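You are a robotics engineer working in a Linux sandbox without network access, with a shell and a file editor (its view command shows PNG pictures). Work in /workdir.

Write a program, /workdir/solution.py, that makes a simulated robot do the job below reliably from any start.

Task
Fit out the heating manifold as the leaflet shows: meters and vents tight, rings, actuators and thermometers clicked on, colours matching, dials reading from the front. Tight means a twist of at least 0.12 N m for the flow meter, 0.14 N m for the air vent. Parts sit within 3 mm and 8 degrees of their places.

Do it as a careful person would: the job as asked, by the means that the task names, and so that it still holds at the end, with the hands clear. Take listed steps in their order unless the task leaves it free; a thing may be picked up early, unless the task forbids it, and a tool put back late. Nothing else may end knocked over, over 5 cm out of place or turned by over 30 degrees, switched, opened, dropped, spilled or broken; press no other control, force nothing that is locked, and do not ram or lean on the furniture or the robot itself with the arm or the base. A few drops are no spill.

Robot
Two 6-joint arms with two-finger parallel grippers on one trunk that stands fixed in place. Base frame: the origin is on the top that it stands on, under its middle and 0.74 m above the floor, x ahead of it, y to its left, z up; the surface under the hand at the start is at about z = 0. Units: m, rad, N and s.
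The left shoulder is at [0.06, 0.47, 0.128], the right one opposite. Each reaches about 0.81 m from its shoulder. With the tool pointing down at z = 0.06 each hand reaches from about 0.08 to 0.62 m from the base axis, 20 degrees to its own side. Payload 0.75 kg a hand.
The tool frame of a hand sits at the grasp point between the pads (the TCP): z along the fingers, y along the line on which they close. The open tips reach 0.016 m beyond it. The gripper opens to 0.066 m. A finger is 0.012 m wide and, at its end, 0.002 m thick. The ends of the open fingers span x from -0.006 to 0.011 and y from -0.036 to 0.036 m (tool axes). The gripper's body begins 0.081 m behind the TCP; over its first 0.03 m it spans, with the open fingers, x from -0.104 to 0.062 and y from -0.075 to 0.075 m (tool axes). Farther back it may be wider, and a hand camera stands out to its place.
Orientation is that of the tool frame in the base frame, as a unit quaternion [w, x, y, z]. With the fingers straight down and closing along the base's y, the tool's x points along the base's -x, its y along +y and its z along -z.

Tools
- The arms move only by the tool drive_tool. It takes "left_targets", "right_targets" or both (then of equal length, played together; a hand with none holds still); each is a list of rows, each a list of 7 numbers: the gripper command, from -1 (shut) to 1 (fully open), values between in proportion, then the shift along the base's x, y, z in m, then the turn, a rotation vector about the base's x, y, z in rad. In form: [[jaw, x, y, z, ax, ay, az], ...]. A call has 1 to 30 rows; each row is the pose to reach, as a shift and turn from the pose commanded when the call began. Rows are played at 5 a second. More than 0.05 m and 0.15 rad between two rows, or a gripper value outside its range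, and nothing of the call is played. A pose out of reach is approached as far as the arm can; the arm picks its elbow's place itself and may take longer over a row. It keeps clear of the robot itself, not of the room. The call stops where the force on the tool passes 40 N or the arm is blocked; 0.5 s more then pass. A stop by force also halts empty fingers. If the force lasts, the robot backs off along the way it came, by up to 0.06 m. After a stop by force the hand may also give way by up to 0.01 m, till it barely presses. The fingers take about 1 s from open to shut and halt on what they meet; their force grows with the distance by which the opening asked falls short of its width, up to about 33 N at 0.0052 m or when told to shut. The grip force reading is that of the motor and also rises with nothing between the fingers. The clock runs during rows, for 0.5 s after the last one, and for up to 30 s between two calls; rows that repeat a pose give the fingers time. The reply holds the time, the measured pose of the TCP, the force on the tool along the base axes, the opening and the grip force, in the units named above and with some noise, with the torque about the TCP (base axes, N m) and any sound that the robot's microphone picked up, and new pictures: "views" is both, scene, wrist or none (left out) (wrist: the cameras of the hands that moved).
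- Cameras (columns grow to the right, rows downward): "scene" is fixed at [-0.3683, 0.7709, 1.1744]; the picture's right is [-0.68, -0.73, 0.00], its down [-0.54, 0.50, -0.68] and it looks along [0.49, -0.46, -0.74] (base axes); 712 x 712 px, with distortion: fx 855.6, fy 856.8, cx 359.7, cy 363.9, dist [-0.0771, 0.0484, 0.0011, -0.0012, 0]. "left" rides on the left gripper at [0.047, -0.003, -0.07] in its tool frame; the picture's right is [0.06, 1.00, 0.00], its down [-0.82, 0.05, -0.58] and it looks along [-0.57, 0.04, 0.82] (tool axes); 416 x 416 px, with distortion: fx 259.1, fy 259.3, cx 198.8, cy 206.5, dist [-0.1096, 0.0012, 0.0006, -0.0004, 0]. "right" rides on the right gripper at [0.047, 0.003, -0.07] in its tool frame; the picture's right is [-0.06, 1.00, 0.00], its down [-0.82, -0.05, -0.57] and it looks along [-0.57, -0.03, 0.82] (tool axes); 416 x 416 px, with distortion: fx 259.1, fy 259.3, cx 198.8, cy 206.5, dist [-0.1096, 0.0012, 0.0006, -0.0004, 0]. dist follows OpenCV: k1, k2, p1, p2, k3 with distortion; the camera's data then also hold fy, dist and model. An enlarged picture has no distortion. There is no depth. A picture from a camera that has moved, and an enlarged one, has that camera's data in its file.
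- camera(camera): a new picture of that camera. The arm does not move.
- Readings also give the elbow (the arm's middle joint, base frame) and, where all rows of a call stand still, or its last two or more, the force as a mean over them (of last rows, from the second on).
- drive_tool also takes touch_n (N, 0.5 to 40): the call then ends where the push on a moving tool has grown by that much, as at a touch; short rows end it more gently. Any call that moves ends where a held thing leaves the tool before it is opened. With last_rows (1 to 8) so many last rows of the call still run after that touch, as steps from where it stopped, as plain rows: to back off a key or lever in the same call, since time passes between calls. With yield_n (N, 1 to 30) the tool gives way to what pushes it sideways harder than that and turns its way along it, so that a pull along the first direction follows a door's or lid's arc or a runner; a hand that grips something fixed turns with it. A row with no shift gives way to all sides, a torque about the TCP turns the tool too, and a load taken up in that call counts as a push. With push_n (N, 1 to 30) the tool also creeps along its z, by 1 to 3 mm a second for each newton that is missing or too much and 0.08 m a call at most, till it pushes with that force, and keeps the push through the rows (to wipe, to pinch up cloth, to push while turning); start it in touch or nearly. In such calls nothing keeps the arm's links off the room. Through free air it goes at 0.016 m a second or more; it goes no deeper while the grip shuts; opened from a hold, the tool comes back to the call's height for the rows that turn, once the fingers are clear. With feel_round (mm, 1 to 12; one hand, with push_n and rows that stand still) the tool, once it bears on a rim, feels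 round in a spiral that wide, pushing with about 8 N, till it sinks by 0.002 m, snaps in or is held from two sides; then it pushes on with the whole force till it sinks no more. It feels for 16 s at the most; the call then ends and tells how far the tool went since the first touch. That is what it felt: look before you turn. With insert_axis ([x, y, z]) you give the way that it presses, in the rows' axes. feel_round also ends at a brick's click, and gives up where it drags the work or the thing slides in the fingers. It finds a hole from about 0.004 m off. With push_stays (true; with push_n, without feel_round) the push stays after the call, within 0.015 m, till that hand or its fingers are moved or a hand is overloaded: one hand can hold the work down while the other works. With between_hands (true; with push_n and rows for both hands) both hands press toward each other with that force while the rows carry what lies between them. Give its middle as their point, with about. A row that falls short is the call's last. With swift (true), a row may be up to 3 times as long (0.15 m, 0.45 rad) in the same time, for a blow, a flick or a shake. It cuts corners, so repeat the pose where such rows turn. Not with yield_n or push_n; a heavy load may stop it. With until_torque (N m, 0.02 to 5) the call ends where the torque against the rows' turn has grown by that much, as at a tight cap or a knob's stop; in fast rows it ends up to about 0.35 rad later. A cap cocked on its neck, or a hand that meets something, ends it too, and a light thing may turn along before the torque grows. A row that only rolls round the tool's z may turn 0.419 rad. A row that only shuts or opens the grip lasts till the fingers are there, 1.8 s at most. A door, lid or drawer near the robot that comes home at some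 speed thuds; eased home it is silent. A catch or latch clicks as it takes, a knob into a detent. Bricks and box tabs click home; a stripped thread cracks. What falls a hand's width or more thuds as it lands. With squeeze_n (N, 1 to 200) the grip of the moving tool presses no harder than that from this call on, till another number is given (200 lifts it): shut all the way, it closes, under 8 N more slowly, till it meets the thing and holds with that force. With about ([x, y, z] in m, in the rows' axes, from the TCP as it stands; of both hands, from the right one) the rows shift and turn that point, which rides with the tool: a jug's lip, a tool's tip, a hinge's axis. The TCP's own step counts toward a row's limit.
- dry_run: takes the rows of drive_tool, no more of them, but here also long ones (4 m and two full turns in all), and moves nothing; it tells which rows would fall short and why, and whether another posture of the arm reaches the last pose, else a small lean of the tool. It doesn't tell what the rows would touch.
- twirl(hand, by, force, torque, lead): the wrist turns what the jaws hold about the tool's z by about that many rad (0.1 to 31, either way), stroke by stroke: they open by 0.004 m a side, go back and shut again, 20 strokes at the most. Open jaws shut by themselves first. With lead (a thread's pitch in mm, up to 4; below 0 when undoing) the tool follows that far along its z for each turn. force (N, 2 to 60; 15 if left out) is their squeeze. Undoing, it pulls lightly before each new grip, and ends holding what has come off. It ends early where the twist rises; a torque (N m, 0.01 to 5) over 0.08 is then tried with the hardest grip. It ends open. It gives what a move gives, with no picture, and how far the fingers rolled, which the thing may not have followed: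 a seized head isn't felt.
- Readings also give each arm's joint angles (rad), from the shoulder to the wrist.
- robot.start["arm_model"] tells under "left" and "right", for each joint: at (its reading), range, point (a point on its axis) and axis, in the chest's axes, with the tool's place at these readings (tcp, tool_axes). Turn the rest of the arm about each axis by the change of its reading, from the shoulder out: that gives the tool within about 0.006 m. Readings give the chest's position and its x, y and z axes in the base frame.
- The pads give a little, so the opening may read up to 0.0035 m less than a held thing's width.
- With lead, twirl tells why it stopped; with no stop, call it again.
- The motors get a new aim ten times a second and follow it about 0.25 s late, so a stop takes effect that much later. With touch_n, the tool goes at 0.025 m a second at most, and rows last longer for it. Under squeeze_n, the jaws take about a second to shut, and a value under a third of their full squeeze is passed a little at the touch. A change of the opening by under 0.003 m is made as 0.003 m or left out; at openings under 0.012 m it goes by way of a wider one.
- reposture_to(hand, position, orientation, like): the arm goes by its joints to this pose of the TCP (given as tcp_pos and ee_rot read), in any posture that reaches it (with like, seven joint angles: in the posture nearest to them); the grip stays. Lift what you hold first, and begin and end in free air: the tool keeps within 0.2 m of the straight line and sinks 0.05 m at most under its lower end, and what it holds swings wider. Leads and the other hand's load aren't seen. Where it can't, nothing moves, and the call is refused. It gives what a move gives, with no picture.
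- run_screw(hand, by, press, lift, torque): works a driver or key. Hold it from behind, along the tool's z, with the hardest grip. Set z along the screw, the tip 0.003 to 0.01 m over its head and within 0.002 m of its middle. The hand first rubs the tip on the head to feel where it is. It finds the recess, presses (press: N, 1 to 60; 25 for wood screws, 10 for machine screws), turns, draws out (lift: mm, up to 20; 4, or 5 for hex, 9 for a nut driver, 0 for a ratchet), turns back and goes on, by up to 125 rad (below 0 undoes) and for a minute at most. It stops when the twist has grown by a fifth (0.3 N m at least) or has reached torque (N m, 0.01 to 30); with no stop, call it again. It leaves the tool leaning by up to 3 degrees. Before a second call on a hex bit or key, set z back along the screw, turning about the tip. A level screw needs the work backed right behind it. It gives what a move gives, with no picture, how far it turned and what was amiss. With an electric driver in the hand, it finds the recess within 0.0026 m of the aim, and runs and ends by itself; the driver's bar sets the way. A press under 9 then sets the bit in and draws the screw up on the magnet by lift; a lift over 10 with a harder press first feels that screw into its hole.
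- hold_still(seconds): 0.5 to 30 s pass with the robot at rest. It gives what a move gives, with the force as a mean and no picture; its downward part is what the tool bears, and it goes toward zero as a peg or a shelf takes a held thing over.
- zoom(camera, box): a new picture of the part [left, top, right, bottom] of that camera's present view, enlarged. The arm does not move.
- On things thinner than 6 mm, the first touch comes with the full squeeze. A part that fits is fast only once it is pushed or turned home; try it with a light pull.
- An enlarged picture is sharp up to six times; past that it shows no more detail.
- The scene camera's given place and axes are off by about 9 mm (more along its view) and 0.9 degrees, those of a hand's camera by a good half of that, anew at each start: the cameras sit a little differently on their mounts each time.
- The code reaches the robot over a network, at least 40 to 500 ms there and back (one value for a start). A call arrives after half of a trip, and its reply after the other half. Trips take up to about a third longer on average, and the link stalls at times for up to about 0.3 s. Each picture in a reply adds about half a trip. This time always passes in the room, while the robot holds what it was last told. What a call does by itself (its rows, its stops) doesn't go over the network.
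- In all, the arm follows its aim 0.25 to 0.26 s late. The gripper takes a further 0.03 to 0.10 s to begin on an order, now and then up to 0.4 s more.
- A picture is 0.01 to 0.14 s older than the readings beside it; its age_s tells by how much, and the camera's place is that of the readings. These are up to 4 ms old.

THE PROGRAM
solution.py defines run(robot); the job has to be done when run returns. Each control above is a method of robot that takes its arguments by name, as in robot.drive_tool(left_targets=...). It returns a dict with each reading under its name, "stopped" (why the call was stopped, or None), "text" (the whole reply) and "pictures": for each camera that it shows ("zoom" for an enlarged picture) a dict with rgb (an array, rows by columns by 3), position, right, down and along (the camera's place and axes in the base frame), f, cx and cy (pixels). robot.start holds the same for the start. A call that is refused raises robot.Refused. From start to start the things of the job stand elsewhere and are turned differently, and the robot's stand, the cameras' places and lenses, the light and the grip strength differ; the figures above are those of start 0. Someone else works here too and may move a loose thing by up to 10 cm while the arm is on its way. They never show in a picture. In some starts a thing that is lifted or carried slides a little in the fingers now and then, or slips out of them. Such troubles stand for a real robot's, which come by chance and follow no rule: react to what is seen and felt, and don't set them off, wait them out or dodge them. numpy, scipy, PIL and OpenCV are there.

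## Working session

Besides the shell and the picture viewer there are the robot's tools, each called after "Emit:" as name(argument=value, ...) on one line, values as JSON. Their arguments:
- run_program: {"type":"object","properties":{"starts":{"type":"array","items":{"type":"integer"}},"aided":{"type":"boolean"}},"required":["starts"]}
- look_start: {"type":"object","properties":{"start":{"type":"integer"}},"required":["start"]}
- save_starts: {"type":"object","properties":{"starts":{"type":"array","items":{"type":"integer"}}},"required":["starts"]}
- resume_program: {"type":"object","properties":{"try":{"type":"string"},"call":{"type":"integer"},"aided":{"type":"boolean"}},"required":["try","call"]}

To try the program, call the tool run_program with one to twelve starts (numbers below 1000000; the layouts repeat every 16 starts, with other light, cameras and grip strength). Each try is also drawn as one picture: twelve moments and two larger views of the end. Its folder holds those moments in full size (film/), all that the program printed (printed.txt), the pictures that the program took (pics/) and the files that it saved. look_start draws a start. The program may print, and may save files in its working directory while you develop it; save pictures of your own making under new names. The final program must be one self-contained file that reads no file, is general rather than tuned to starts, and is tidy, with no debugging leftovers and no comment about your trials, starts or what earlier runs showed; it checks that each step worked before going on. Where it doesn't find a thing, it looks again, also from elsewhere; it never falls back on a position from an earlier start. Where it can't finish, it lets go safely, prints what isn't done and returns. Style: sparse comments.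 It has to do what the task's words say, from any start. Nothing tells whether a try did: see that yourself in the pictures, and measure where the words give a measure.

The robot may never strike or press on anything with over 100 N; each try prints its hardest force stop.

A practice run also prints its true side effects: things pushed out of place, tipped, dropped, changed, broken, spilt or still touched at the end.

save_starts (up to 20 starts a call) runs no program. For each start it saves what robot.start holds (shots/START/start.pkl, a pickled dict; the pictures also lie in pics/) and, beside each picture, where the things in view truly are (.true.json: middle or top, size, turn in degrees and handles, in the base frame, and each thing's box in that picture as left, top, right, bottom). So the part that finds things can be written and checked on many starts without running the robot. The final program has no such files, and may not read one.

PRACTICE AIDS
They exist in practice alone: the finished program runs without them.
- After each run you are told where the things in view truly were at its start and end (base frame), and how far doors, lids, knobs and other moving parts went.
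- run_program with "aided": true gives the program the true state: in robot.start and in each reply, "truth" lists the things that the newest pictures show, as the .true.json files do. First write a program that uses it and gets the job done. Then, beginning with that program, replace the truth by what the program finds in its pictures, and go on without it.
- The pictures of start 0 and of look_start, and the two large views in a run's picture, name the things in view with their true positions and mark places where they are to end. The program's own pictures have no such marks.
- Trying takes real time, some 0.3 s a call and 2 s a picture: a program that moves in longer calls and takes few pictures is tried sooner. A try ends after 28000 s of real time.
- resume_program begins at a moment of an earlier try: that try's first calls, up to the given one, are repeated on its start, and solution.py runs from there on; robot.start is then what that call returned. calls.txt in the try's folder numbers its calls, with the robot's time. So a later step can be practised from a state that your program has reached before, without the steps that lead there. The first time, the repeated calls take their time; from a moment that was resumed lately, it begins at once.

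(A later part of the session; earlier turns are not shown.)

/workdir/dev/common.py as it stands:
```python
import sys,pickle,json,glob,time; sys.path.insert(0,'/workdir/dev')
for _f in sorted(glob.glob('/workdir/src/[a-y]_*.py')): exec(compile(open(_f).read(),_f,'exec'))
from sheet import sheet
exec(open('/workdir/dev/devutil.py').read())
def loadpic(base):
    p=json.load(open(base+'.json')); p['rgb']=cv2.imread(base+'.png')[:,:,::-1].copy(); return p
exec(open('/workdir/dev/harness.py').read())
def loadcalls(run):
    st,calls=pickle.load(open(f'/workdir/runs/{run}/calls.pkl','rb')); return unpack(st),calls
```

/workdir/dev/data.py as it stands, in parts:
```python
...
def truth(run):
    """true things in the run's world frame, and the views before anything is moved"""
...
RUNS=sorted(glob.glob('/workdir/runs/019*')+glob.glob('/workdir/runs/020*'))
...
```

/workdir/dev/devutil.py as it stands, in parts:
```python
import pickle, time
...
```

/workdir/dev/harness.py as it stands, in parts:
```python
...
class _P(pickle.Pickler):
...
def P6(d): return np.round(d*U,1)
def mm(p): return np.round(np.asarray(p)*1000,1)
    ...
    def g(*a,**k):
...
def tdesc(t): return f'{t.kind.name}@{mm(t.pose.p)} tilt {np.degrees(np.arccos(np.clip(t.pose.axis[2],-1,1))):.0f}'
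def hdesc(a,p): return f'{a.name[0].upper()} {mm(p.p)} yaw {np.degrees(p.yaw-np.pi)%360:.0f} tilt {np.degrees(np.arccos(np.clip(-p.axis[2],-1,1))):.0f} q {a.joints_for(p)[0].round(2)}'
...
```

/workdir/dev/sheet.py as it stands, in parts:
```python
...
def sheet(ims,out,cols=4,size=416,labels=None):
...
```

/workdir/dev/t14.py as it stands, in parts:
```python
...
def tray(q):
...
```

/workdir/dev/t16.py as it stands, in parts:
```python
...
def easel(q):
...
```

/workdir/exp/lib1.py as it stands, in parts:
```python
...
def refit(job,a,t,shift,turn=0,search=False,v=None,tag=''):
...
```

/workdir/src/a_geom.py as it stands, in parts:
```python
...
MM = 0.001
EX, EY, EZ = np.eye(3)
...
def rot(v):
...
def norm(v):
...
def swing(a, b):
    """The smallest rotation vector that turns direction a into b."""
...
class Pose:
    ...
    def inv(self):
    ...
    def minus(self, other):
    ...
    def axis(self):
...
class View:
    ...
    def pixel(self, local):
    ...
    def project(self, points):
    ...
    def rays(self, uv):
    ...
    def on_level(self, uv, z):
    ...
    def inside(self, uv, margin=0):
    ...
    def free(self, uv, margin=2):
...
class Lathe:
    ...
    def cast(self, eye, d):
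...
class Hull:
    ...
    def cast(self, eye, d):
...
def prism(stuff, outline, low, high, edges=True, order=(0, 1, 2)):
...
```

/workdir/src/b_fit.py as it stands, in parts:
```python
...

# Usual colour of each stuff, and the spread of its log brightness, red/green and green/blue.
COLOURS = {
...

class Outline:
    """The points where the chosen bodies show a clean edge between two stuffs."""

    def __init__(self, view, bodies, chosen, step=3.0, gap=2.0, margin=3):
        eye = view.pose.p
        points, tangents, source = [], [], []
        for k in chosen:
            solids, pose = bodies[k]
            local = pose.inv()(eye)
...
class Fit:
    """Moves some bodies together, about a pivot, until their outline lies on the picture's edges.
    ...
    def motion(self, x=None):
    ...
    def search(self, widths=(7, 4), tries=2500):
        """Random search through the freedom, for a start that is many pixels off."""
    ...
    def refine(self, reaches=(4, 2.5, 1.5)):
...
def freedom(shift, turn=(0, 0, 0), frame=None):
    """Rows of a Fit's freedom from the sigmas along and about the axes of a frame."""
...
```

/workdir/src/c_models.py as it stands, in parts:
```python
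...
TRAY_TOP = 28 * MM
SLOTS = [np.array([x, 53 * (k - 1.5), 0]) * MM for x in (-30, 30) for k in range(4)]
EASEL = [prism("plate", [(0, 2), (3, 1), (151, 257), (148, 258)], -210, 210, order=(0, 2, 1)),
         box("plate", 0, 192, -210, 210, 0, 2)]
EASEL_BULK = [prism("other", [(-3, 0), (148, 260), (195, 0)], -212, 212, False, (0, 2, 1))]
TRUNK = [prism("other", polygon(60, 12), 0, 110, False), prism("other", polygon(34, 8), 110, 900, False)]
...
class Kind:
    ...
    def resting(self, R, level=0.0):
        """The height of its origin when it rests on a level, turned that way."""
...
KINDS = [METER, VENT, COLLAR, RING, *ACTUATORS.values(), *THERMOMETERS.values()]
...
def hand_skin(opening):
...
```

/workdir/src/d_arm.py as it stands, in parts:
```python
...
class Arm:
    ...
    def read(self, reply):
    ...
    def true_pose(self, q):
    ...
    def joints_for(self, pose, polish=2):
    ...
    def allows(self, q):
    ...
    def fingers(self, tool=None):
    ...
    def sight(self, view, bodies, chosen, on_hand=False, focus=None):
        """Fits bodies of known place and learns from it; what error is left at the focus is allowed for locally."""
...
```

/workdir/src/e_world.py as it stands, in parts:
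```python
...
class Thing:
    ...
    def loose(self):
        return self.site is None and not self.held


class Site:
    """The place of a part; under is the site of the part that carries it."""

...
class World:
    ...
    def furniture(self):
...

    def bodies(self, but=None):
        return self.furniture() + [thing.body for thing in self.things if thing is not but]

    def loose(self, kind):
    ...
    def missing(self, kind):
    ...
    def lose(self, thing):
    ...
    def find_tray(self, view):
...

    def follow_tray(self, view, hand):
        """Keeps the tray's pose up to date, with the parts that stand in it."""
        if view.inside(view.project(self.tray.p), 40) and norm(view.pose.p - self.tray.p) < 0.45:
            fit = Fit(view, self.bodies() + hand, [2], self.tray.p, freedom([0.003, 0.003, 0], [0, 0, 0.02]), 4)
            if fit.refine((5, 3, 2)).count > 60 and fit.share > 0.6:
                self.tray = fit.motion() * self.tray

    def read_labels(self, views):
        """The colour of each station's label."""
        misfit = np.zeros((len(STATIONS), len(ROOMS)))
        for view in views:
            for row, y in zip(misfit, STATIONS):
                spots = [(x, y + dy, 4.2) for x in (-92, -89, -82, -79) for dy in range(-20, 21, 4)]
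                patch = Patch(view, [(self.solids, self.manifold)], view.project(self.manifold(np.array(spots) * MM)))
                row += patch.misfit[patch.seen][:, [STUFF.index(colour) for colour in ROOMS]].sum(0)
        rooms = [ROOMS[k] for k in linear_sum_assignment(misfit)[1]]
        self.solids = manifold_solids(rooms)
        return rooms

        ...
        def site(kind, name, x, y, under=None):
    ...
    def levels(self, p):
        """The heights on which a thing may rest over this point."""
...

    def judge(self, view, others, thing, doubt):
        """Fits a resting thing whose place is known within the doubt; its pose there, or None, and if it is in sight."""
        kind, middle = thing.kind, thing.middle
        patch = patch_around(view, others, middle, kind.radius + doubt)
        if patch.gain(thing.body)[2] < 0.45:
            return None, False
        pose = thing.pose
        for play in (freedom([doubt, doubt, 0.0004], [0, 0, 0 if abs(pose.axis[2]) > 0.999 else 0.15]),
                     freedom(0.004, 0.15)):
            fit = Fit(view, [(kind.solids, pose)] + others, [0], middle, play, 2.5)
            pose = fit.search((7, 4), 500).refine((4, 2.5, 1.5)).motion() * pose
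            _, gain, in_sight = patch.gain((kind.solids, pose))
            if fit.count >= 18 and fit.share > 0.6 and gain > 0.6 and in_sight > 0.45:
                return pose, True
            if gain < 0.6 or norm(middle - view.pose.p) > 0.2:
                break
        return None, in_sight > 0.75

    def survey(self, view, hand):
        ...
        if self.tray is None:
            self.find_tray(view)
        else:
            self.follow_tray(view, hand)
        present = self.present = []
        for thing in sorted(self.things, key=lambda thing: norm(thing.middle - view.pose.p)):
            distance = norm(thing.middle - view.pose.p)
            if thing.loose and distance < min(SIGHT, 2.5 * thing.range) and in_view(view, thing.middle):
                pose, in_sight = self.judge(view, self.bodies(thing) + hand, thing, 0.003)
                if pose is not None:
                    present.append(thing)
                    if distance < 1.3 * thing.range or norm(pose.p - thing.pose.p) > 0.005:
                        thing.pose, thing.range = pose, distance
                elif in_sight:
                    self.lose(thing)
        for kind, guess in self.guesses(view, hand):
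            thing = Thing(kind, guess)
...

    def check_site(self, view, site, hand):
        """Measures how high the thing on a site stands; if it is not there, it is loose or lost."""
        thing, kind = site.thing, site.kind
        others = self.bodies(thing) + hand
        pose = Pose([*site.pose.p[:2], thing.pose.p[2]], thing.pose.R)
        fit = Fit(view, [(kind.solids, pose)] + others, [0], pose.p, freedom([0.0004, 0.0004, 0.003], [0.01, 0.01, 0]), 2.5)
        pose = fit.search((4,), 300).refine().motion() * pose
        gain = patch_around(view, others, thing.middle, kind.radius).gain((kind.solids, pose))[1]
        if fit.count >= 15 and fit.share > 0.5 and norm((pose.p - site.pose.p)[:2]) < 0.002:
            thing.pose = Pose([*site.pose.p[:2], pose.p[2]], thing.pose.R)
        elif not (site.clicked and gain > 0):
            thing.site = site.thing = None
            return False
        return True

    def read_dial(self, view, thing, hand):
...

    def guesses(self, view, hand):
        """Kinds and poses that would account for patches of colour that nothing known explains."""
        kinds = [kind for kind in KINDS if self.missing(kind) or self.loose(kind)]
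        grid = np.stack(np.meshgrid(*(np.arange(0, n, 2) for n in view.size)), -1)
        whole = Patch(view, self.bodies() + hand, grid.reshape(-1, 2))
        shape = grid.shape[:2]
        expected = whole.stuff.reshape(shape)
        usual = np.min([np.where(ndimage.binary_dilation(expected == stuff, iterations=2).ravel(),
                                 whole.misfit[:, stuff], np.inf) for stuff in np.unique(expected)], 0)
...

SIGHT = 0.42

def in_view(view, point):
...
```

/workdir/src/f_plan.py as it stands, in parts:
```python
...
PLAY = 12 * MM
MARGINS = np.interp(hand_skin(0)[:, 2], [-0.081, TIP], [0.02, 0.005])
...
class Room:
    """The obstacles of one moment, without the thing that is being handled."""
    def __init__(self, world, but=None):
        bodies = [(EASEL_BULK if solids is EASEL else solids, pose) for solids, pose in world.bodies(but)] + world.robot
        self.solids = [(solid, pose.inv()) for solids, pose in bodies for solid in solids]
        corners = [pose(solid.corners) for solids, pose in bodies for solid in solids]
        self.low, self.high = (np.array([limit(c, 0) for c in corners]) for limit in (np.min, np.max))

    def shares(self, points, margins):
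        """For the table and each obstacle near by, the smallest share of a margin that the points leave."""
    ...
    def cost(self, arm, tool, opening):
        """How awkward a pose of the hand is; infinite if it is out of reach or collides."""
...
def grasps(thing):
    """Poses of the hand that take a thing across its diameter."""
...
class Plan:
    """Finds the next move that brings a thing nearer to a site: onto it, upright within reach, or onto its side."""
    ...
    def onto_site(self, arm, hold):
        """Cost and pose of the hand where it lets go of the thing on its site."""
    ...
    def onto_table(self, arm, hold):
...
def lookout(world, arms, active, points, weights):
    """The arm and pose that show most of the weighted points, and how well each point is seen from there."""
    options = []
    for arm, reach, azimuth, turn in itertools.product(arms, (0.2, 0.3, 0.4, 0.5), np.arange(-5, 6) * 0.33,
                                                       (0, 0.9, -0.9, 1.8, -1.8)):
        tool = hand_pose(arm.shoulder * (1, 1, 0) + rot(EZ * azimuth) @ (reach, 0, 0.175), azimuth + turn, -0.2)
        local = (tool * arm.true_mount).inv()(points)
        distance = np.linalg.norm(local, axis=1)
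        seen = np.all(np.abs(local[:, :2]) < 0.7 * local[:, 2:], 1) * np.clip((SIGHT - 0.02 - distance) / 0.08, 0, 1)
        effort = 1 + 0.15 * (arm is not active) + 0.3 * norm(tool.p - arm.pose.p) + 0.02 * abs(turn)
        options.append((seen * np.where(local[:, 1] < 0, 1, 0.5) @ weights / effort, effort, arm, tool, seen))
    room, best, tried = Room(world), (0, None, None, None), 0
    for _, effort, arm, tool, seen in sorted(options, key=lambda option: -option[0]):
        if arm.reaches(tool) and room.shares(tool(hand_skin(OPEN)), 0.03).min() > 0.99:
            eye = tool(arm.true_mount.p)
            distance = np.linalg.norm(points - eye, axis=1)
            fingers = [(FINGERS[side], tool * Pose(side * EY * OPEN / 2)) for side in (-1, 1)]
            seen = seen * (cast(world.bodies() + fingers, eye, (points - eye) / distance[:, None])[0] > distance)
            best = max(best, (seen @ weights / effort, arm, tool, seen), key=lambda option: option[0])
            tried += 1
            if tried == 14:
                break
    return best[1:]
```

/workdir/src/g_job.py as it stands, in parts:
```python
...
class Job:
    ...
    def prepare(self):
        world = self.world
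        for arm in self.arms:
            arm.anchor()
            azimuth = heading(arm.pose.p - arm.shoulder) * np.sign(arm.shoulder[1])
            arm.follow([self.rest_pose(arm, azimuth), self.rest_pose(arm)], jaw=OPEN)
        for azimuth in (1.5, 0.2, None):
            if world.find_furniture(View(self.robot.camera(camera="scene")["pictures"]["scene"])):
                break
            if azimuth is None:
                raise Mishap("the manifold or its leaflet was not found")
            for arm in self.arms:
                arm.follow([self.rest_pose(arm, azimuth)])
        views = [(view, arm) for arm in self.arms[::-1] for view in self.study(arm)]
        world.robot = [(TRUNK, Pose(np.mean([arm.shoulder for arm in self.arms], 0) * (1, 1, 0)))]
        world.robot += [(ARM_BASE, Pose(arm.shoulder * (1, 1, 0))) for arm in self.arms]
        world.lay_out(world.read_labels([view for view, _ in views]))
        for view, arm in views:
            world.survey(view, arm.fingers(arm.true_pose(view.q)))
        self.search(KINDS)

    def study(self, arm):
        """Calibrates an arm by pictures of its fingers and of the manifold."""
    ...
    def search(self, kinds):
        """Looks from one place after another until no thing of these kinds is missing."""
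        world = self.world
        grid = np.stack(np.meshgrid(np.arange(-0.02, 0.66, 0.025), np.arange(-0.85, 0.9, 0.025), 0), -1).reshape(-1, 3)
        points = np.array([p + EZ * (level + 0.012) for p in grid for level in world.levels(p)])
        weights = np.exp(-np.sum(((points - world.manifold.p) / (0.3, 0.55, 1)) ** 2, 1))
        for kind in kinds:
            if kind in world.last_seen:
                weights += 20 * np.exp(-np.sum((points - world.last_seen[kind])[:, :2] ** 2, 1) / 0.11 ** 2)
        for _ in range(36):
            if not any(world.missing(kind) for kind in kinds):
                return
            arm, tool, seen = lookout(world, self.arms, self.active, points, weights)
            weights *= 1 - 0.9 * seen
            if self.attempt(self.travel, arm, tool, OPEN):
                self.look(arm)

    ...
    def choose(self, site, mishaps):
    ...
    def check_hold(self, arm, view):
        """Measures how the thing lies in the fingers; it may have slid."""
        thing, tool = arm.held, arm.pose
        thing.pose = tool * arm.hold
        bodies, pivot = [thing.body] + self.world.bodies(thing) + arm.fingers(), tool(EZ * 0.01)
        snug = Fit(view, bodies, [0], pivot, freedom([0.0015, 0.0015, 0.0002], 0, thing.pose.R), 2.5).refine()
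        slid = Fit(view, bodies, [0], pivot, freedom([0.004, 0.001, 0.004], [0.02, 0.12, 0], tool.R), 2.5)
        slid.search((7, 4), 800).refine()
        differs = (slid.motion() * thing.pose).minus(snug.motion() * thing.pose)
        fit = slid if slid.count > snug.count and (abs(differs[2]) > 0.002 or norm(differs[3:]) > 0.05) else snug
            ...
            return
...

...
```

```bash
cd /workdir; export OMP_NUM_THREADS=1 OPENBLAS_NUM_THREADS=1; python - <<'E'
s=open('src/b_fit.py').read()
a=s.index('# Usual colour of each stuff'); b=s.index('class Outline')
s=s[:a]+'''# Each stuff's colour in shade and in light, and the scatter of its log red/green and green/blue.
COLOURS = {
    "wood": ((66, 42, 26), (150, 112, 84), 0.045, 0.06),
    "tray": ((57, 35, 14), (179, 137, 88), 0.04, 0.07),
    "plate": ((90, 84, 75), (215, 207, 198), 0.035, 0.05),
    "steel": ((75, 65, 54), (205, 199, 194), 0.04, 0.06),
    "brass": ((67, 41, 11), (222, 193, 118), 0.05, 0.14),
    "bronze": ((66, 29, 3), (135, 86, 32), 0.09, 0.17),
    "black": ((8, 5, 2), (54, 48, 41), 0.09, 0.12),
    "grey": ((42, 36, 31), (145, 136, 128), 0.04, 0.05),
    "white": ((88, 74, 60), (220, 212, 205), 0.04, 0.05),
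    "dial": ((167, 157, 149), (245, 236, 234), 0.05, 0.05),
    "glass": ((56, 43, 38), (148, 118, 104), 0.15, 0.07),
    "red": ((62, 8, 4), (190, 65, 57), 0.22, 0.12),
    "wine": ((22, 0, 0), (75, 11, 9), 0.23, 0.06),
    "blue": ((21, 29, 49), (92, 125, 174), 0.17, 0.12),
    "yellow": ((110, 87, 22), (235, 210, 85), 0.05, 0.15),
    "green": ((28, 62, 26), (94, 140, 93), 0.13, 0.08),
    "orange": ((130, 62, 24), (220, 142, 85), 0.08, 0.13),
    "purple": ((58, 35, 72), (134, 100, 156), 0.07, 0.12),
}
STUFF = list(COLOURS)


def features(rgb):
    log = np.log(np.asarray(rgb, np.float32) + 10)
    return np.stack([log.mean(-1), log[..., 0] - log[..., 1], log[..., 1] - log[..., 2]], -1)


SHADE, LIGHT = (features([row[k] for row in COLOURS.values()]) for k in (0, 1))
MEAN, TREND = (LIGHT + SHADE) / 2, (LIGHT - SHADE) / 3
SCATTER = np.array([(0, *row[2:]) for row in COLOURS.values()], np.float32)
SPREAD = np.hypot(TREND, SCATTER)
UNKNOWN = 2.0


def balanced(image):
    """The features of a picture without its colour cast, going by the table's wood."""
    image, wood = cv2.GaussianBlur(image, (0, 0), 0.7), np.array([108, 76, 53], np.float32)
    some, gain = image[::4, ::4].reshape(-1, 3), 1
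    for window in ((1.0, 0.16, 0.22), (0.7, 0.08, 0.12)):
        near = some[np.all(np.abs(features(some * gain) - features(wood)) < window, -1)]
        if len(near) > 200:
            shift = np.median(np.log(wood / near), 0)
            gain = np.exp(shift - 0.4 * shift.mean())
    return features(image * gain)


class Patch:
    """The colours at some pixels, set against what the known bodies would show there."""

    def __init__(self, view, bodies, uv, area=1.0):
        u, v = np.clip(np.round(uv).astype(int), 0, view.size - 1).T
        self.eye, self.rays, self.seen, self.area = view.pose.p, view.rays(uv), view.free(uv, 0), area
        self.depth, self.stuff, self.owner = cast(bodies, self.eye, self.rays)
        off = view.tones[v, u][:, None] - MEAN
        light = off[..., 0] / TREND[:, 0]
        oddness = light ** 2 + sum(((off[..., k] - light * TREND[:, k]) / SCATTER[:, k]) ** 2 for k in (1, 2))
        self.misfit = np.minimum(oddness / 2 + np.log(TREND[:, 0] * SCATTER[:, 1:].prod(1)), UNKNOWN)

    def gain(self, body):
        """How much better a body explains the colours: in all, for each pixel, and the share of it in sight."""
        depth, stuff, owner = cast([body], self.eye, self.rays)
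        shown = np.flatnonzero((owner == 0) & (depth < self.depth) & self.seen)
        total = np.clip(self.misfit[shown, self.stuff[shown]] - self.misfit[shown, stuff[shown]], -3, 3).sum()
        return total * self.area, total / max(len(shown), 1), len(shown) / max(np.sum(owner == 0), 1)


def patch_around(view, bodies, point, radius, steps=40):
    reach = np.linspace(-1, 1, steps) * 1.25 * radius * view.f[0] / max((point - view.pose.p) @ view.pose.axis, 0.03)
    grid = np.stack(np.meshgrid(reach, reach), -1).reshape(-1, 2)
    return Patch(view, bodies, view.project(point) + grid, (reach[1] - reach[0]) ** 2)


'''+s[b:]
open('src/b_fit.py','w').write(s)
s=open('src/c_models.py').read()
s=s.replace('prism("other"','prism("black"')
open('src/c_models.py','w').write(s)

s=open('src/e_world.py').read()
a=s.index('    def judge('); b=s.index('    def check_site')
s=s[:a]+'''    def judge(self, view, others, thing):
        """The pose of a resting thing that fits the picture, near to the one that it has; else None."""
        kind, middle, pose = thing.kind, thing.middle, thing.pose
        patch = patch_around(view, others, middle, kind.radius + 0.004)
        for play in (freedom([0.004, 0.004, 0.0004], [0, 0, 0 if abs(pose.axis[2]) > 0.999 else 0.15]),
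                     freedom(0.004, 0.15)):
            fit = Fit(view, [(kind.solids, pose)] + others, [0], middle, play, 2.5)
            pose = fit.search((7, 4), 500).refine((4, 2.5, 1.5)).motion() * pose
            _, gain, in_sight = patch.gain((kind.solids, pose))
            if fit.count >= 18 and fit.share > 0.6 and gain > 0.6 and in_sight > 0.6:
                return pose
            if gain < 0.6 or norm(middle - view.pose.p) > 0.2:
                break
        return None

    def survey(self, view, hand):
        """Drops the loose things that are gone, measures those seen better than before, and adds the new ones."""
        if self.tray is None:
            self.find_tray(view)
        else:
            self.follow_tray(view, hand)
        doubted, guesses, self.present = [], [], []
        for thing in list(self.things):
            distance = norm(thing.middle - view.pose.p)
            if thing.loose and distance < min(SIGHT, 2.5 * thing.range) and in_view(view, thing.middle):
                patch = patch_around(view, self.bodies([thing]) + hand, thing.middle, thing.kind.radius)
                total, gain, in_sight = patch.gain(thing.body)
                if in_sight > 0.7 and gain < -0.7:
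                    self.lose(thing)
                elif in_sight > 0.6 and (distance < 0.85 * thing.range or gain < 0.6):
                    doubted.append(thing)
                    guesses.append((1.1 * total, Thing(thing.kind, thing.pose)))
        guesses += self.guesses(view, self.bodies(doubted) + hand)
        for _, guess in sorted(guesses, key=lambda guess: -guess[0] * (1.3 if guess[1].upright else 1)):
            replaced = [thing for thing in self.things if guess.overlaps(thing)]
            if all(thing in doubted for thing in replaced):
                pose = self.judge(view, self.bodies(replaced) + hand, guess)
                if pose is not None:
                    thing = self.replace(replaced, guess.kind, pose)
                    thing.range = norm(thing.middle - view.pose.p)
                    doubted = [other for other in doubted if other not in replaced]
                    self.present.append(thing)
        for thing in self.present:
            if thing.kind.dial and thing.upright and thing.range < 0.2:
                self.read_dial(view, thing, hand)

    def replace(self, things, kind, pose):
        """Puts a thing in the place of some others; one of its kind among them is taken to be the same."""
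        thing = next((thing for thing in things if thing.kind is kind), Thing(kind, pose))
        thing.pose = Pose(pose.p, rot(swing(thing.pose.axis, pose.axis)) @ thing.pose.R)
        self.things = [other for other in self.things if other not in things] + [thing]
        return thing

'''+s[b:]
a=s.index('    def guesses('); b=s.index('SIGHT = 0.42')
s=s[:a]+'''    def guesses(self, view, bodies):
        """Things that would account for patches of colour that the bodies do not explain, each with its score."""
        kinds = [kind for kind in KINDS if self.missing(kind) or self.loose(kind)]
        grid = np.stack(np.meshgrid(*(np.arange(0, n, 2) for n in view.size)), -1)
        whole = Patch(view, bodies, grid.reshape(-1, 2), 4)
        shape = grid.shape[:2]
        expected = whole.stuff.reshape(shape)
        usual = np.min([np.where(ndimage.binary_dilation(expected == stuff, iterations=2).ravel(),
                                 whole.misfit[:, stuff], np.inf) for stuff in np.unique(expected)], 0)
        floor = view.on_level(grid, 0.02).reshape(-1, 3)
        near = (np.linalg.norm(floor - view.pose.p, axis=1) < SIGHT) & (whole.owner != 1)
        guesses = []
        for kind in kinds:
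            marked = near & (whole.misfit[:, kind.stuff] < np.minimum(usual - 1, 0))
            labels, count = ndimage.label(ndimage.binary_closing(marked.reshape(shape), iterations=2))
            sizes = np.bincount(labels.ravel() * marked, minlength=count + 1)
            for label in np.argsort(-sizes[1:])[:8] + 1:
                if sizes[label] < 7:
                    break
                uv = grid.reshape(-1, 2)[(labels.ravel() == label) & marked].mean(0)
                across = kind.width * view.f[0] / 2 / norm(view.on_level(uv, 0.03) - view.pose.p)
                if 0.06 * across ** 2 < sizes[label] < 4 * across ** 2:
                    guesses += self.postures(view, bodies, kind, uv)
        stands = [Thing(site.kind, Pose([*site.pose.p[:2], site.kind.entered])) for site in self.sites
                  if site.thing is None and site.kind in self.last_seen and (site.under is None or site.under.done)]
        stands += [Thing(kind, self.tray * Pose(slot + EZ * (TRAY_TOP - kind.stem)))
                   for kind in kinds if kind.stem and self.tray for slot in SLOTS]
        for thing in stands:
            if self.missing(thing.kind) and in_view(view, thing.middle) and norm(thing.middle - view.pose.p) < SIGHT:
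                total, gain, _ = whole.gain(thing.body)
                guesses += [(1.2 * total, thing)] * bool(gain > 0.5)
        return guesses

    def postures(self, view, bodies, kind, uv):
        """The likeliest ways in which a thing rests whose mark shows at this pixel."""
        patch = patch_around(view, bodies, view.on_level(uv, 0.03), 1.6 * kind.radius, 44)
        guesses = []
        for level in (0.0, 4 * MM, TRAY_TOP) + (58 * MM,) * (kind in self.last_seen):
            for tilt in kind.tilts:
                options = []
                for yaw in np.arange(16) * np.pi / 8 if 0.1 < tilt < 3 else [0]:
                    R = rot(EZ * yaw) @ rot(EY * tilt)
                    z = kind.resting(R, level) - kind.stem * (tilt == 0 and level == TRAY_TOP)
                    mark = view.on_level(uv, z + R[2, 2] * kind.mark)
                    thing = Thing(kind, Pose(mark - R[:, 2] * kind.mark, R))
                    if level not in self.levels(thing.middle):
                        continue
                    shown = patch.rays[cast([thing.body], patch.eye, patch.rays)[1] == kind.stuff]
                    if len(shown):
                        thing.pose.p += mark - view.on_level(view.project(patch.eye + shown.mean(0)), mark[2])
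                        total, gain, in_sight = patch.gain(thing.body)
                        options += [(total, thing)] * bool(gain > 0.4 and in_sight > 0.6)
                guesses += sorted(options, key=lambda option: -option[0])[:1]
        return guesses


'''+s[b:]
s=s.replace('''    def bodies(self, but=None):
        return self.furniture() + [thing.body for thing in self.things if thing is not but]''','''    def bodies(self, but=()):
        return self.furniture() + [thing.body for thing in self.things if thing not in but]''')
s=s.replace('self.bodies(thing)','self.bodies([thing])')
s=s.replace('''        return self.site is None and not self.held
''','''        return self.site is None and not self.held

    def overlaps(self, other):
        return norm(self.middle - other.middle) < 0.4 * (self.kind.width + other.kind.width)
''')
open('src/e_world.py','w').write(s)
s=open('src/f_plan.py').read()
s=s.replace('world.bodies(but)','world.bodies([but])')
open('src/f_plan.py','w').write(s)
s=open('src/g_job.py').read()
s=s.replace('self.world.bodies(thing)','self.world.bodies([thing])')
open('src/g_job.py','w').write(s)
E
cat > dev/u6.py <<'E'
"""replay the surveys against the truth"""
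exec(open('/workdir/dev/data.py').read())
def match(t,T):
    for x in T:
        if x.kind is t.kind and norm(t.middle-x.middle)<0.006 and t.pose.axis@x.pose.axis>.95: return x
for run in [r for r in RUNS if len(sys.argv)<2 or any(r.endswith('start'+a) for a in sys.argv[1:])]:
    job,T,V=truth(run); w=job.world; w.things=[]; w.last_seen={}; t0=time.process_time(); print(run[-11:],len(V),w.read_labels([v for v,_ in V[:14]]))
    first={}
    for v,h in V:
        before={id(t):(t,match(t,T)) for t in w.things}
        w.survey(v,h)
        for t,m in before.values():
            if t not in w.things: print('  ',v.call,'LOST TRUE' if m else 'dropped phantom',tdesc(t),round(norm(t.middle-v.pose.p),2))
        for t in w.present:
            m=match(t,T)
            if m: first.setdefault(id(m),v.call)
            else: print('  ',v.call,'PHANTOM',tdesc(t),round(t.range,2))
    print('   missing',[tdesc(x) for x in T if not any(match(t,[x]) for t in w.things)],'first',sorted(first.values()),f'{(time.process_time()-t0)/len(V):.2f}s')
E
(python dev/u6.py 0 1 11 14 > /tmp/a.txt 2>&1 & python dev/u6.py 2 6 9 > /tmp/b.txt 2>&1; wait); cat /tmp/a.txt /tmp/b.txt
```

```text
/019_start0 23 ['yellow', 'green', 'orange', 'purple']
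   missing [] first [8, 8, 11, 14, 14, 14, 21, 27, 29, 32, 38, 51, 51, 51, 51, 51, 51, 51, 55, 74] 0.72s
/020_start1 53 ['yellow', 'green', 'orange', 'purple']
   109 PHANTOM adapter ring@[240.2  68.1  21.6] tilt 90 0.27
   missing ['lock collar@[161.5 448.5  -0.7] tilt 0', 'lock collar@[139.5 354.2  -0.7] tilt 0', 'orange actuator@[ 211.9 -445.5    0. ] tilt 0', 'air vent@[324.3 375.1  18. ] tilt 0', 'flow meter@[384.3 374.4  18. ] tilt 0'] first [7, 7, 7, 7, 12, 16, 25, 28, 28, 28, 28, 48, 57, 66, 66] 0.79s
020_start11 51 ['yellow', 'green', 'orange', 'purple']
   missing ['lock collar@[602.6 356.9  -0.7] tilt 0', 'lock collar@[463.7 552.4  -0.7] tilt 0', 'orange actuator@[ 269.  -393.1   -0. ] tilt 0', 'red thermometer@[295.4 371.7   7. ] tilt 0', 'air vent@[304.1 424.   18. ] tilt 0', 'air vent@[312.7 476.3  18. ] tilt 0', 'flow meter@[354.6 361.9  18. ] tilt 0', 'flow meter@[363.3 414.2  18. ] tilt 0', 'flow meter@[371.9 466.5  18. ] tilt 0'] first [7, 7, 13, 13, 16, 18, 20, 27, 30, 33, 65] 0.68s
020_start14 52 ['yellow', 'green', 'orange', 'purple']
   74 PHANTOM adapter ring@[331.1  72.8  21.6] tilt 90 0.31
   143 PHANTOM adapter ring@[532.9  84.9  17.6] tilt 90 0.33
   156 dropped phantom adapter ring@[532.9  84.9  17.6] tilt 90 0.37
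   161 PHANTOM adapter ring@[527.5  83.5  17.6] tilt 90 0.33
   169 dropped phantom adapter ring@[527.5  83.5  17.6] tilt 90 0.29
   missing ['lock collar@[253.8 413.9  -0.7] tilt 0', 'lock collar@[104.5 326.   -0.7] tilt 0', 'yellow actuator@[ 125.3 -348.6   21. ] tilt 90', 'orange actuator@[ 310.1 -492.5   21. ] tilt 90', 'purple actuator@[ 405.7 -402.6    0. ] tilt 0', 'air vent@[431.3 378.   18. ] tilt 0', 'flow meter@[490.9 371.6  18. ] tilt 0'] first [8, 8, 8, 11, 14, 25, 29, 34, 34, 34, 49, 49, 49] 0.69s
/020_start2 52 ['yellow', 'green', 'orange', 'purple']
   91 PHANTOM adapter ring@[ 338.6 -100.4   21.6] tilt 90 0.32
   missing ['lock collar@[263.6 388.4  -0.7] tilt 0', 'lock collar@[189.4 548.3  -0.7] tilt 0', 'yellow actuator@[ 133.2 -285.4    0. ] tilt 0', 'adapter ring@[ 279.6 -334.5   -1. ] tilt 0', 'orange actuator@[ 390.2 -369.7   21. ] tilt 90', 'purple actuator@[ 397.8 -276.5    0. ] tilt 0', 'air vent@[354.7 482.5  18. ] tilt 0', 'flow meter@[414.7 481.9  18. ] tilt 0'] first [8, 13, 13, 19, 21, 28, 28, 28, 28, 61, 61, 61] 0.73s
/020_start6 55 ['yellow', 'green', 'orange', 'purple']
   missing [] first [8, 8, 8, 11, 11, 14, 22, 22, 29, 29, 29, 31, 34, 49, 49, 49, 49, 53, 57, 63] 0.69s
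/020_start9 52 ['yellow', 'green', 'orange', 'purple']
   missing ['lock collar@[209.2 447.4  -0.7] tilt 0', 'yellow actuator@[ 146.7 -344.2    0. ] tilt 0', 'orange actuator@[ 321.3 -465.    21. ] tilt 90', 'adapter ring@[ 317.  -370.8   -1. ] tilt 0', 'purple actuator@[ 402.1 -412.1   -0. ] tilt 0'] first [8, 8, 11, 14, 20, 28, 31, 33, 45, 51, 56, 56, 56, 56, 62] 0.66s
```

```bash
cd /workdir; export OMP_NUM_THREADS=1 OPENBLAS_NUM_THREADS=1; cat > dev/u7.py <<'E'
"""judge at the true poses in all views"""
exec(open('/workdir/dev/data.py').read())
R={}
for run in RUNS:
    job,T,V=truth(run); w=job.world; w.things=T
    for v,h in V[::2]:
        for t in T:
            d=norm(t.middle-v.pose.p)
            if d<.42 and in_view(v,t.middle):
                o=w.bodies([t])+h; _,g,s=patch_around(v,o,t.middle,t.kind.radius).gain(t.body)
                if s>.7:
                    f=Fit(v,[t.body]+o,[0],t.middle,freedom([.004,.004,.0004]),2.5).search((7,4),500).refine()
                    R.setdefault(t.kind.name+('' if t.upright else ' lying'),[]).append((d,g,f.count,f.share,norm(f.motion()(t.middle)-t.middle)*1e3,int(run.split('start')[1]),v.call))
for k,x in sorted(R.items()):
    x=np.array(x)
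    for lo,hi in ((0,.3),(.3,.42)):
        y=x[(x[:,0]>lo)&(x[:,0]<hi)]
        if len(y): print(f'{k:22}{hi} n{len(y):4} gain',np.percentile(y[:,1],[0,10,50]).round(1),'count',np.percentile(y[:,2],[0,10,50]).round(),'share',np.percentile(y[:,3],[0,10,50]).round(2),'err',np.percentile(y[:,4],[50,90,100]).round(1),'worst',y[y[:,1].argmin(),5:],y[y[:,3].argmin(),5:])
E
python dev/u7.py; python dev/show.py 020_start14 74,143,161 3 600
```

```text
adapter ring          0.3 n  62 gain [2.2 2.3 2.9] count [ 92. 116. 128.] share [0.66 0.78 0.86] err [0.6 1.  1.7] worst [  1. 127.] [ 1. 79.]
adapter ring          0.42 n  90 gain [2.1 2.4 2.8] count [41. 67. 99.] share [0.69 0.77 0.87] err [0.7 1.3 1.9] worst [ 1. 28.] [ 6. 25.]
air vent              0.3 n  21 gain [2.2 2.2 2.4] count [ 34.  70. 116.] share [0.52 0.83 0.98] err [1.4 1.6 1.8] worst [ 6. 57.] [  6. 165.]
air vent              0.42 n  21 gain [1.9 2.2 2.3] count [41. 48. 70.] share [0.49 0.7  0.78] err [1.3 2.3 2.4] worst [ 6. 74.] [ 6. 74.]
blue thermometer      0.3 n  24 gain [2.4 2.5 2.6] count [ 56.  74. 120.] share [0.92 0.95 0.99] err [1.3 1.5 1.7] worst [14. 80.] [ 1. 66.]
blue thermometer      0.42 n  24 gain [2.5 2.5 2.6] count [36. 49. 59.] share [0.92 0.95 1.  ] err [1.  1.5 1.8] worst [ 2. 61.] [  6. 104.]
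flow meter            0.3 n  50 gain [1.6 2.1 2.4] count [36. 59. 93.] share [0.41 0.61 0.88] err [1.6 2.  2.5] worst [ 0. 74.] [ 6. 74.]
flow meter            0.42 n  55 gain [0.9 1.6 2. ] count [17. 50. 78.] share [0.31 0.78 0.96] err [1.8 2.8 4.1] worst [  2. 149.] [ 6. 74.]
green actuator        0.3 n   3 gain [2.9 2.9 2.9] count [ 95. 103. 134.] share [0.99 0.99 0.99] err [0.5 1.6 1.9] worst [14. 94.] [  6. 160.]
green actuator        0.42 n  12 gain [2.8 2.8 2.9] count [102. 105. 120.] share [0.96 0.99 1.  ] err [0.7 1.4 1.6] worst [14. 56.] [14. 56.]
green actuator lying  0.3 n   3 gain [2.9 2.9 2.9] count [94. 95. 98.] share [0.99 0.99 0.99] err [0.2 0.2 0.2] worst [11. 92.] [11. 92.]
green actuator lying  0.42 n  18 gain [2.5 2.6 2.9] count [24. 39. 84.] share [0.95 0.96 1.  ] err [0.6 0.9 1. ] worst [ 2. 68.] [ 1. 93.]
lock collar           0.3 n  64 gain [1.9 2.5 2.8] count [63. 73. 95.] share [0.77 0.86 0.94] err [0.7 1.6 2.6] worst [  1. 175.] [  1. 175.]
lock collar           0.42 n  72 gain [2.2 2.4 2.8] count [42. 53. 72.] share [0.44 0.69 0.81] err [0.8 1.5 3.4] worst [11. 18.] [ 6. 89.]
orange actuator       0.3 n   1 gain [2.7 2.7 2.7] count [151. 151. 151.] share [1. 1. 1.] err [0.1 0.1 0.1] worst [ 0. 55.] [ 0. 55.]
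orange actuator lying 0.42 n   3 gain [2.8 2.8 2.9] count [32. 42. 83.] share [0.99 0.99 1.  ] err [0.6 0.9 1. ] worst [ 6. 14.] [ 6. 20.]
purple actuator       0.3 n   2 gain [2.9 2.9 2.9] count [ 92.  94. 103.] share [0.77 0.79 0.88] err [0.7 1.  1.1] worst [ 1. 57.] [ 1. 57.]
purple actuator       0.42 n   5 gain [2.9 2.9 2.9] count [ 84. 101. 130.] share [1. 1. 1.] err [0.3 0.6 0.7] worst [11. 92.] [  1. 158.]
red thermometer       0.3 n  15 gain [2.3 2.3 2.5] count [ 58.  69. 148.] share [0.78 0.8  0.9 ] err [1.3 1.5 1.6] worst [ 6. 57.] [ 6. 82.]
red thermometer       0.42 n  16 gain [2.2 2.3 2.4] count [33. 46. 53.] share [0.73 0.9  0.96] err [0.8 1.5 2. ] worst [ 2. 61.] [ 6. 74.]
yellow actuator       0.3 n   4 gain [2.3 2.3 2.5] count [ 94. 100. 132.] share [0.87 0.87 0.93] err [0.3 0.7 0.9] worst [ 11. 132.] [  1. 182.]
yellow actuator       0.42 n   2 gain [2.7 2.7 2.7] count [110. 112. 122.] share [0.99 0.99 1.  ] err [0.3 0.5 0.6] worst [ 6. 14.] [ 6. 14.]
```

View /workdir/v/a.png

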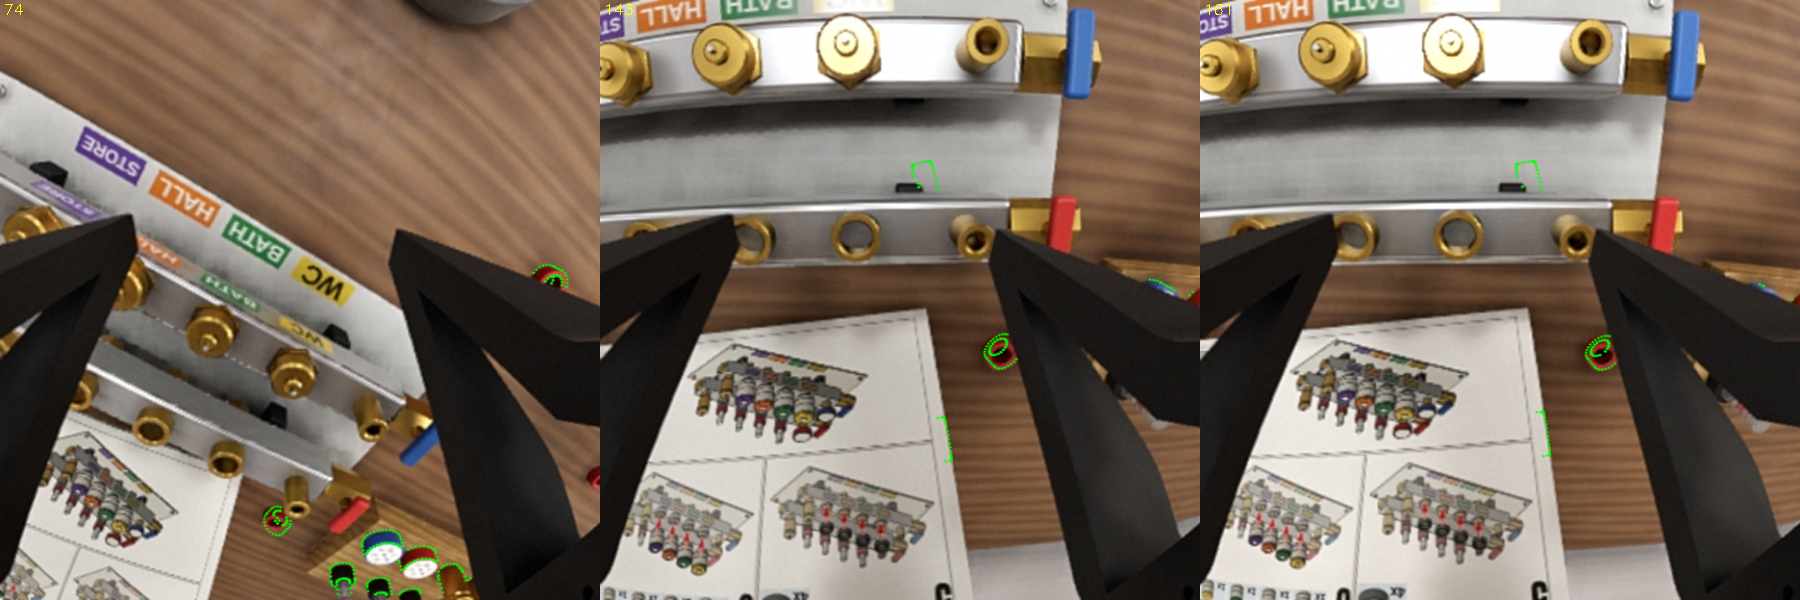

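```bash
cd /workdir; export OMP_NUM_THREADS=1 OPENBLAS_NUM_THREADS=1; python - <<'E'
s=open('src/e_world.py').read()
s=s.replace("fit.share > 0.6 and gain > 0.6 and in_sight > 0.6:","fit.share > 0.6 and gain > 1.4 and in_sight > 0.6:")
s=s.replace("(distance < 0.85 * thing.range or gain < 0.6)","(distance < 0.85 * thing.range or gain < 1.2)")
s=s.replace("for level in (0.0, 4 * MM, TRAY_TOP) + (58 * MM,) * (kind in self.last_seen):","for level in (0.0, TRAY_TOP) + (4 * MM, 58 * MM) * (kind in self.last_seen):")
s=s.replace('''        near = (np.linalg.norm(floor - view.pose.p, axis=1) < SIGHT) & (whole.owner != 1)
''','''        leaflet = ndimage.binary_dilation(whole.owner.reshape(shape) == 1, iterations=3).ravel()
        near = (np.linalg.norm(floor - view.pose.p, axis=1) < SIGHT) & ~leaflet
''')
s=s.replace("options += [(total, thing)] * bool(gain > 0.4 and in_sight > 0.6)","options += [(total, thing)] * bool(gain > 0.7 and in_sight > 0.6)")
a=s.index('    def follow_tray'); b=s.index('    def read_labels')
s=s[:a]+'''    def refit(self, view, hand, index, doubt):
        """The pose of a piece of furniture, corrected by a picture if it shows enough of it."""
        pose = self.furniture()[index][1]
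        fit = Fit(view, self.bodies() + hand, [index], pose.p, freedom([doubt, doubt, 0], [0, 0, 6 * doubt]), 4)
        fit.search((7, 4), 600).refine()
        return fit.motion() * pose if fit.count > 60 and fit.share > 0.6 else pose

'''+s[b:]
s=s.replace('''        else:
            self.follow_tray(view, hand)
''','''        elif view.inside(view.project(self.tray.p), 40) and norm(view.pose.p - self.tray.p) < SIGHT:
            self.tray = self.refit(view, hand, 2, 0.003)
''')
open('src/e_world.py','w').write(s)
s=open('src/g_job.py').read()
s=s.replace('''        for view, arm in views:
            world.survey(view, arm.fingers(arm.true_pose(view.q)))
''','''        for view, arm in views:
            hand = arm.fingers(arm.true_pose(view.q))
            world.easel = world.refit(view, hand, 1, 0.007)
            world.survey(view, hand)
''')
s=s.replace('''            if kind in world.last_seen:
''','''            if kind in world.last_seen and world.missing(kind):
''')
s=s.replace("weights *= 1 - 0.9 * seen","weights *= left")
s=s.replace("arm, tool, seen = lookout(","arm, tool, left = lookout(")
open('src/g_job.py','w').write(s)
s=open('src/f_plan.py').read()
s=s.replace('''            seen = seen * (cast(world.bodies() + fingers, eye, (points - eye) / distance[:, None])[0] > distance)
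            best = max(best, (seen @ weights / effort, arm, tool, seen), key=lambda option: option[0])
''','''            clear = cast(world.bodies() + world.robot + fingers, eye, (points - eye) / distance[:, None])[0] > distance
            left = 1 - seen * np.where(clear, 0.93, 0.4)
            best = max(best, (seen * clear @ weights / effort, arm, tool, left), key=lambda option: option[0])
''')
s=s.replace("The arm and pose that show most of the weighted points, and how well each point is seen from there.","The arm and pose that show most of the weighted points, and the share of each weight that is left then.")
open('src/f_plan.py','w').write(s)
E
cat > dev/u8.py <<'E'
exec(open('/workdir/dev/data.py').read())
for run in RUNS:
    job,T,V=truth(run); w=job.world; w.things=T; e0=w.easel; out=[]
    for v,h in V[:14]:
        e=w.refit(v,h,1,.007); out.append(P6(e.minus(e0))[[0,1,5]].tolist()) if e is not w.easel else 0; w.easel=e
    print(run[-8:],out)
    for site in w.sites:
        t0=time.process_time()
        try: t,a,g=job.choose(site,0)
        except Mishap as m: print('  FAIL',site.name,m); continue
        p=Plan(w,job.arms,t,site,0); hold=g.inv()*t.pose; c,tool=p.onto_site(a,hold); d=c<np.inf
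        if not d: c,tool=p.onto_table(a,hold)
        if c>12 or p.room.cost(a,g,p.opening)>3: print('  ',site.name,tdesc(t),hdesc(a,g)[:50],round(p.room.cost(a,g,p.opening),1),'direct' if d else 'relay',round(c,1),f'{time.process_time()-t0:.1f}s')
        t.pose=site.pose; t.site=site; site.thing=t
E
python dev/u8.py
```

```text
9_start0 [[-1.2, -0.4, 0.2], [-0.6, -2.8, 0.3], [-2.4, 3.0, 0.3], [-2.4, 2.9, 0.3]]
   yellow actuator on its valve yellow actuator@[ 203.5 -349.9   21. ] tilt 90 R [ 164.  -327.6   26.5] yaw 151 tilt 40 q [ 1.66  0.8 relay 21.5 2.6s
0_start1 [[-0.4, 1.7, -0.4], [-0.8, 0.8, -0.4], [0.0, -4.5, -0.5], [-1.2, 0.9, -0.5], [0.3, -5.8, -0.5]]
   lock collar for purple lock collar@[125.6 -59.2  -0.7] tilt 0 R [127.7 -59.7  20.9] yaw 165 tilt 26 q [ 1.15  0. 7.7 relay 11.7 2.6s
_start11 [[-0.9, -3.6, 0.1], [-1.0, -5.0, 0.1], [-1.6, 0.6, 0.1], [-1.1, -5.3, 0.1]]
  FAIL lock collar for yellow no lock collar can be taken
_start14 [[-4.7, 6.9, 0.5], [-4.5, 7.9, 0.5], [-5.5, 5.9, 0.5], [-5.0, -0.9, 0.4], [-5.7, 5.8, 0.5], [-4.8, 3.9, 0.4]]
   yellow actuator on its valve yellow actuator@[ 125.3 -348.6   21. ] tilt 90 R [ 159.1 -372.7   29.1] yaw 145 tilt 50 q [ 0.13  1.6 relay 12.1 2.3s
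   orange actuator on its valve orange actuator@[ 310.1 -492.5   21. ] tilt 90 R [ 353.  -489.9   27.8] yaw 3 tilt 26 q [ 0.03  0 0.3 relay 12.3 0.6s
0_start2 [[-0.5, 2.5, -0.1], [-0.7, 1.6, -0.1], [-1.4, -4.1, -0.3], [-1.0, -0.6, -0.2], [-1.4, -5.9, -0.1], [-1.3, -0.3, -0.3]]
   lock collar for purple lock collar@[261.2 284.2  -0.7] tilt 0 L [262.5 282.   18.8] yaw 300 tilt 0 q [ 0.8   0.0 1.2 relay 20.7 2.1s
   green actuator on its valve green actuator@[ 404.6 -197.8   21. ] tilt 90 R [ 360.2 -206.7   26.4] yaw 191 tilt 40 q [ 0.93  2.1 relay 21.6 1.2s
0_start6 [[2.6, -0.3, 0.7], [2.0, -3.2, 0.7], [2.5, 3.2, 0.7], [1.8, -3.1, 0.6], [1.8, -2.9, 0.6]]
  FAIL adapter ring for purple no adapter ring can be taken
   orange actuator on its valve orange actuator@[ 184.8 -183.6   21.1] tilt 90 R [ 178.5 -226.2   27.9] yaw 261 tilt 26 q [ 0.85  0.9 relay 12.3 1.8s
0_start9 [[-0.1, 6.9, -0.2], [-1.0, 1.0, -0.2], [-0.1, 6.9, -0.2], [-0.9, -0.5, -0.3], [-0.7, 0.2, -0.3]]
   lock collar for orange lock collar@[283.3 202.4  -0.7] tilt 0 L [284.  200.   18.8] yaw 285 tilt 0 q [ 0.88  0.1 1.2 relay 12.4 1.9s
   adapter ring for yellow adapter ring@[ 312.7 -271.8   -1. ] tilt 0 R [ 316.7 -274.1   18.5] yaw 330 tilt 11 q [0.61 0 4.7 direct 0.5 0.3s
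```

```bash
cd /workdir; export OMP_NUM_THREADS=1 OPENBLAS_NUM_THREADS=1; sed -i 's/(148, 258)\], -210, 210/(148, 258)], -213, 213/; s/box("plate", 0, 192, -210, 210, 0, 2)/box("plate", 0, 192, -213, 213, 0, 2)/; s/-212, 212, False/-215, 215, False/' src/c_models.py; cat > dev/u9.py <<'E'
exec(open('/workdir/dev/data.py').read())
for run,xy in (('020_start11',(.602,.357)),('020_start6',(.099,.02))):
    job,T,V=truth('/workdir/runs/'+run); w=job.world; w.things=T
    t=min(T,key=lambda t:norm(t.middle[:2]-xy)); room=Room(w,t); print(tdesc(t),'easel',mm(w.easel.p),w.easel.yaw,'local',mm(w.easel.inv()(t.middle)),'tray',mm(w.tray.inv()(t.middle)),[mm(p.p) for _,p in w.robot])
    for a in job.arms:
        print(a.name,norm((t.middle-a.shoulder)[:2])); R=[]
        for g in grasps(t):
            q,sl=a.joints_for(g,0)
            if sl>0.006 and a.allows(q): R.append((room.shares(g(hand_skin(t.kind.width+PLAY)),MARGINS).min(),hdesc(a,g),sl))
        for r in sorted(R)[::-1][:5]: print('  ',r)
E
python dev/u9.py; python - <<'E'
exec(open('/workdir/dev/common.py').read())
sheet([cv2.imread(f'/workdir/runs/020_start{k}/pics/006_scene.png')[:,:,::-1] if os.path.exists(f'/workdir/runs/020_start{k}/pics/006_scene.png') else cv2.imread(sorted(glob.glob(f'/workdir/runs/020_start{k}/pics/*scene.png'))[-1])[:,:,::-1] for k in (11,6)],'/workdir/v/a.png',2,800)
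E
```

```text
lock collar@[602.6 356.9  -0.7] tilt 0 easel [490.   73.7  -0. ] 0.022296522052502595 local [118.9 280.7   5.3] tray [275.5   9.1   5.3] [array([53.2, -0.3,  0. ]), array([ 53.1, 470.2,   0. ]), array([  53.4, -470.8,    0. ])]
left 0.5615267878633806
   (np.float64(0.2828485995411939), 'L [603.8 361.4  18.8] yaw 75 tilt 11 q [0.12 0.89 0.87 0.25 1.43 1.4 ]', 0.03346573841627609)
   (np.float64(0.2828485995411939), 'L [602.6 361.5  18.8] yaw 90 tilt 11 q [0.12 0.83 0.97 0.25 1.33 1.65]', 0.04490737789330579)
   (np.float64(0.2828485995411939), 'L [601.4 361.4  18.8] yaw 105 tilt 11 q [0.12 0.78 1.06 0.24 1.23 1.9 ]', 0.05596330181307785)
   (np.float64(0.2615668515655832), 'L [602.6 359.1  20.9] yaw 270 tilt 26 q [ 0.04  0.83  1.02  0.51  1.31 -1.66]', 0.050527320943980825)
   (np.float64(0.24595573753346256), 'L [602.6 359.4  18.8] yaw 90 tilt 0 q [0.19 0.86 0.91 0.05 1.39 1.77]', 0.037636462511585145)
right 0.9923546609879065
adapter ring@[99.2 19.8 -1. ] tilt 0 easel [413.4 283.1   0. ] -0.17126576229022228 local [-264.7 -313.     5. ] tray [-211.7 -517.1    5. ] [array([36.7,  3.2,  0. ]), array([ 40.1, 472.2,   0. ]), array([  33.2, -465.8,    0. ])]
left 0.4561004721477705
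   (np.float64(-0.5488647411319131), 'L [103.4  20.9  20.2] yaw 195 tilt 40 q [ 1.14  0.57  1.62  0.77  1.21 -2.09]', 0.14579081729949112)
   (np.float64(-0.5668882125745744), 'L [105.7  21.5  17.5] yaw 15 tilt 26 q [1.23 0.52 1.62 0.53 1.1  1.25]', 0.14708777374485188)
   (np.float64(-0.6399774076116617), 'L [99.  19.7 19.9] yaw 195 tilt 11 q [ 1.35  0.48  1.61  0.25  1.06 -1.63]', 0.14480520578511802)
   (np.float64(-0.7307631669311279), 'L [104.5  21.2  19.3] yaw 195 tilt 50 q [ 1.09  0.64  1.6   0.91  1.3  -2.21]', 0.1429491114612253)
   (np.float64(-0.7519190779613633), 'L [107.   21.9  15.6] yaw 15 tilt 40 q [1.13 0.58 1.62 0.77 1.21 1.04]', 0.14543991208783857)
right 0.49003859256446225
   (np.float64(-0.5488647411319131), 'R [103.4  20.9  20.2] yaw 195 tilt 40 q [ 1.21  0.89  1.01  0.57  1.72 -2.26]', 0.04898908665469304)
   (np.float64(-0.5668882125745744), 'R [105.7  21.5  17.5] yaw 15 tilt 26 q [1.27 0.77 1.15 0.4  1.52 0.92]', 0.06826189188584708)
   (np.float64(-0.6399774076116617), 'R [99.  19.7 19.9] yaw 195 tilt 11 q [ 1.36  0.65  1.31  0.21  1.32 -2.11]', 0.0918978063368705)
   (np.float64(-0.7307631669311279), 'R [104.5  21.2  19.3] yaw 195 tilt 50 q [ 1.17  0.99  0.88  0.69  1.86 -2.26]', 0.03544373331831996)
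   (np.float64(-0.7519190779613633), 'R [107.   21.9  15.6] yaw 15 tilt 40 q [1.2  0.9  0.99 0.57 1.73 0.88]', 0.047134570786623975)
```

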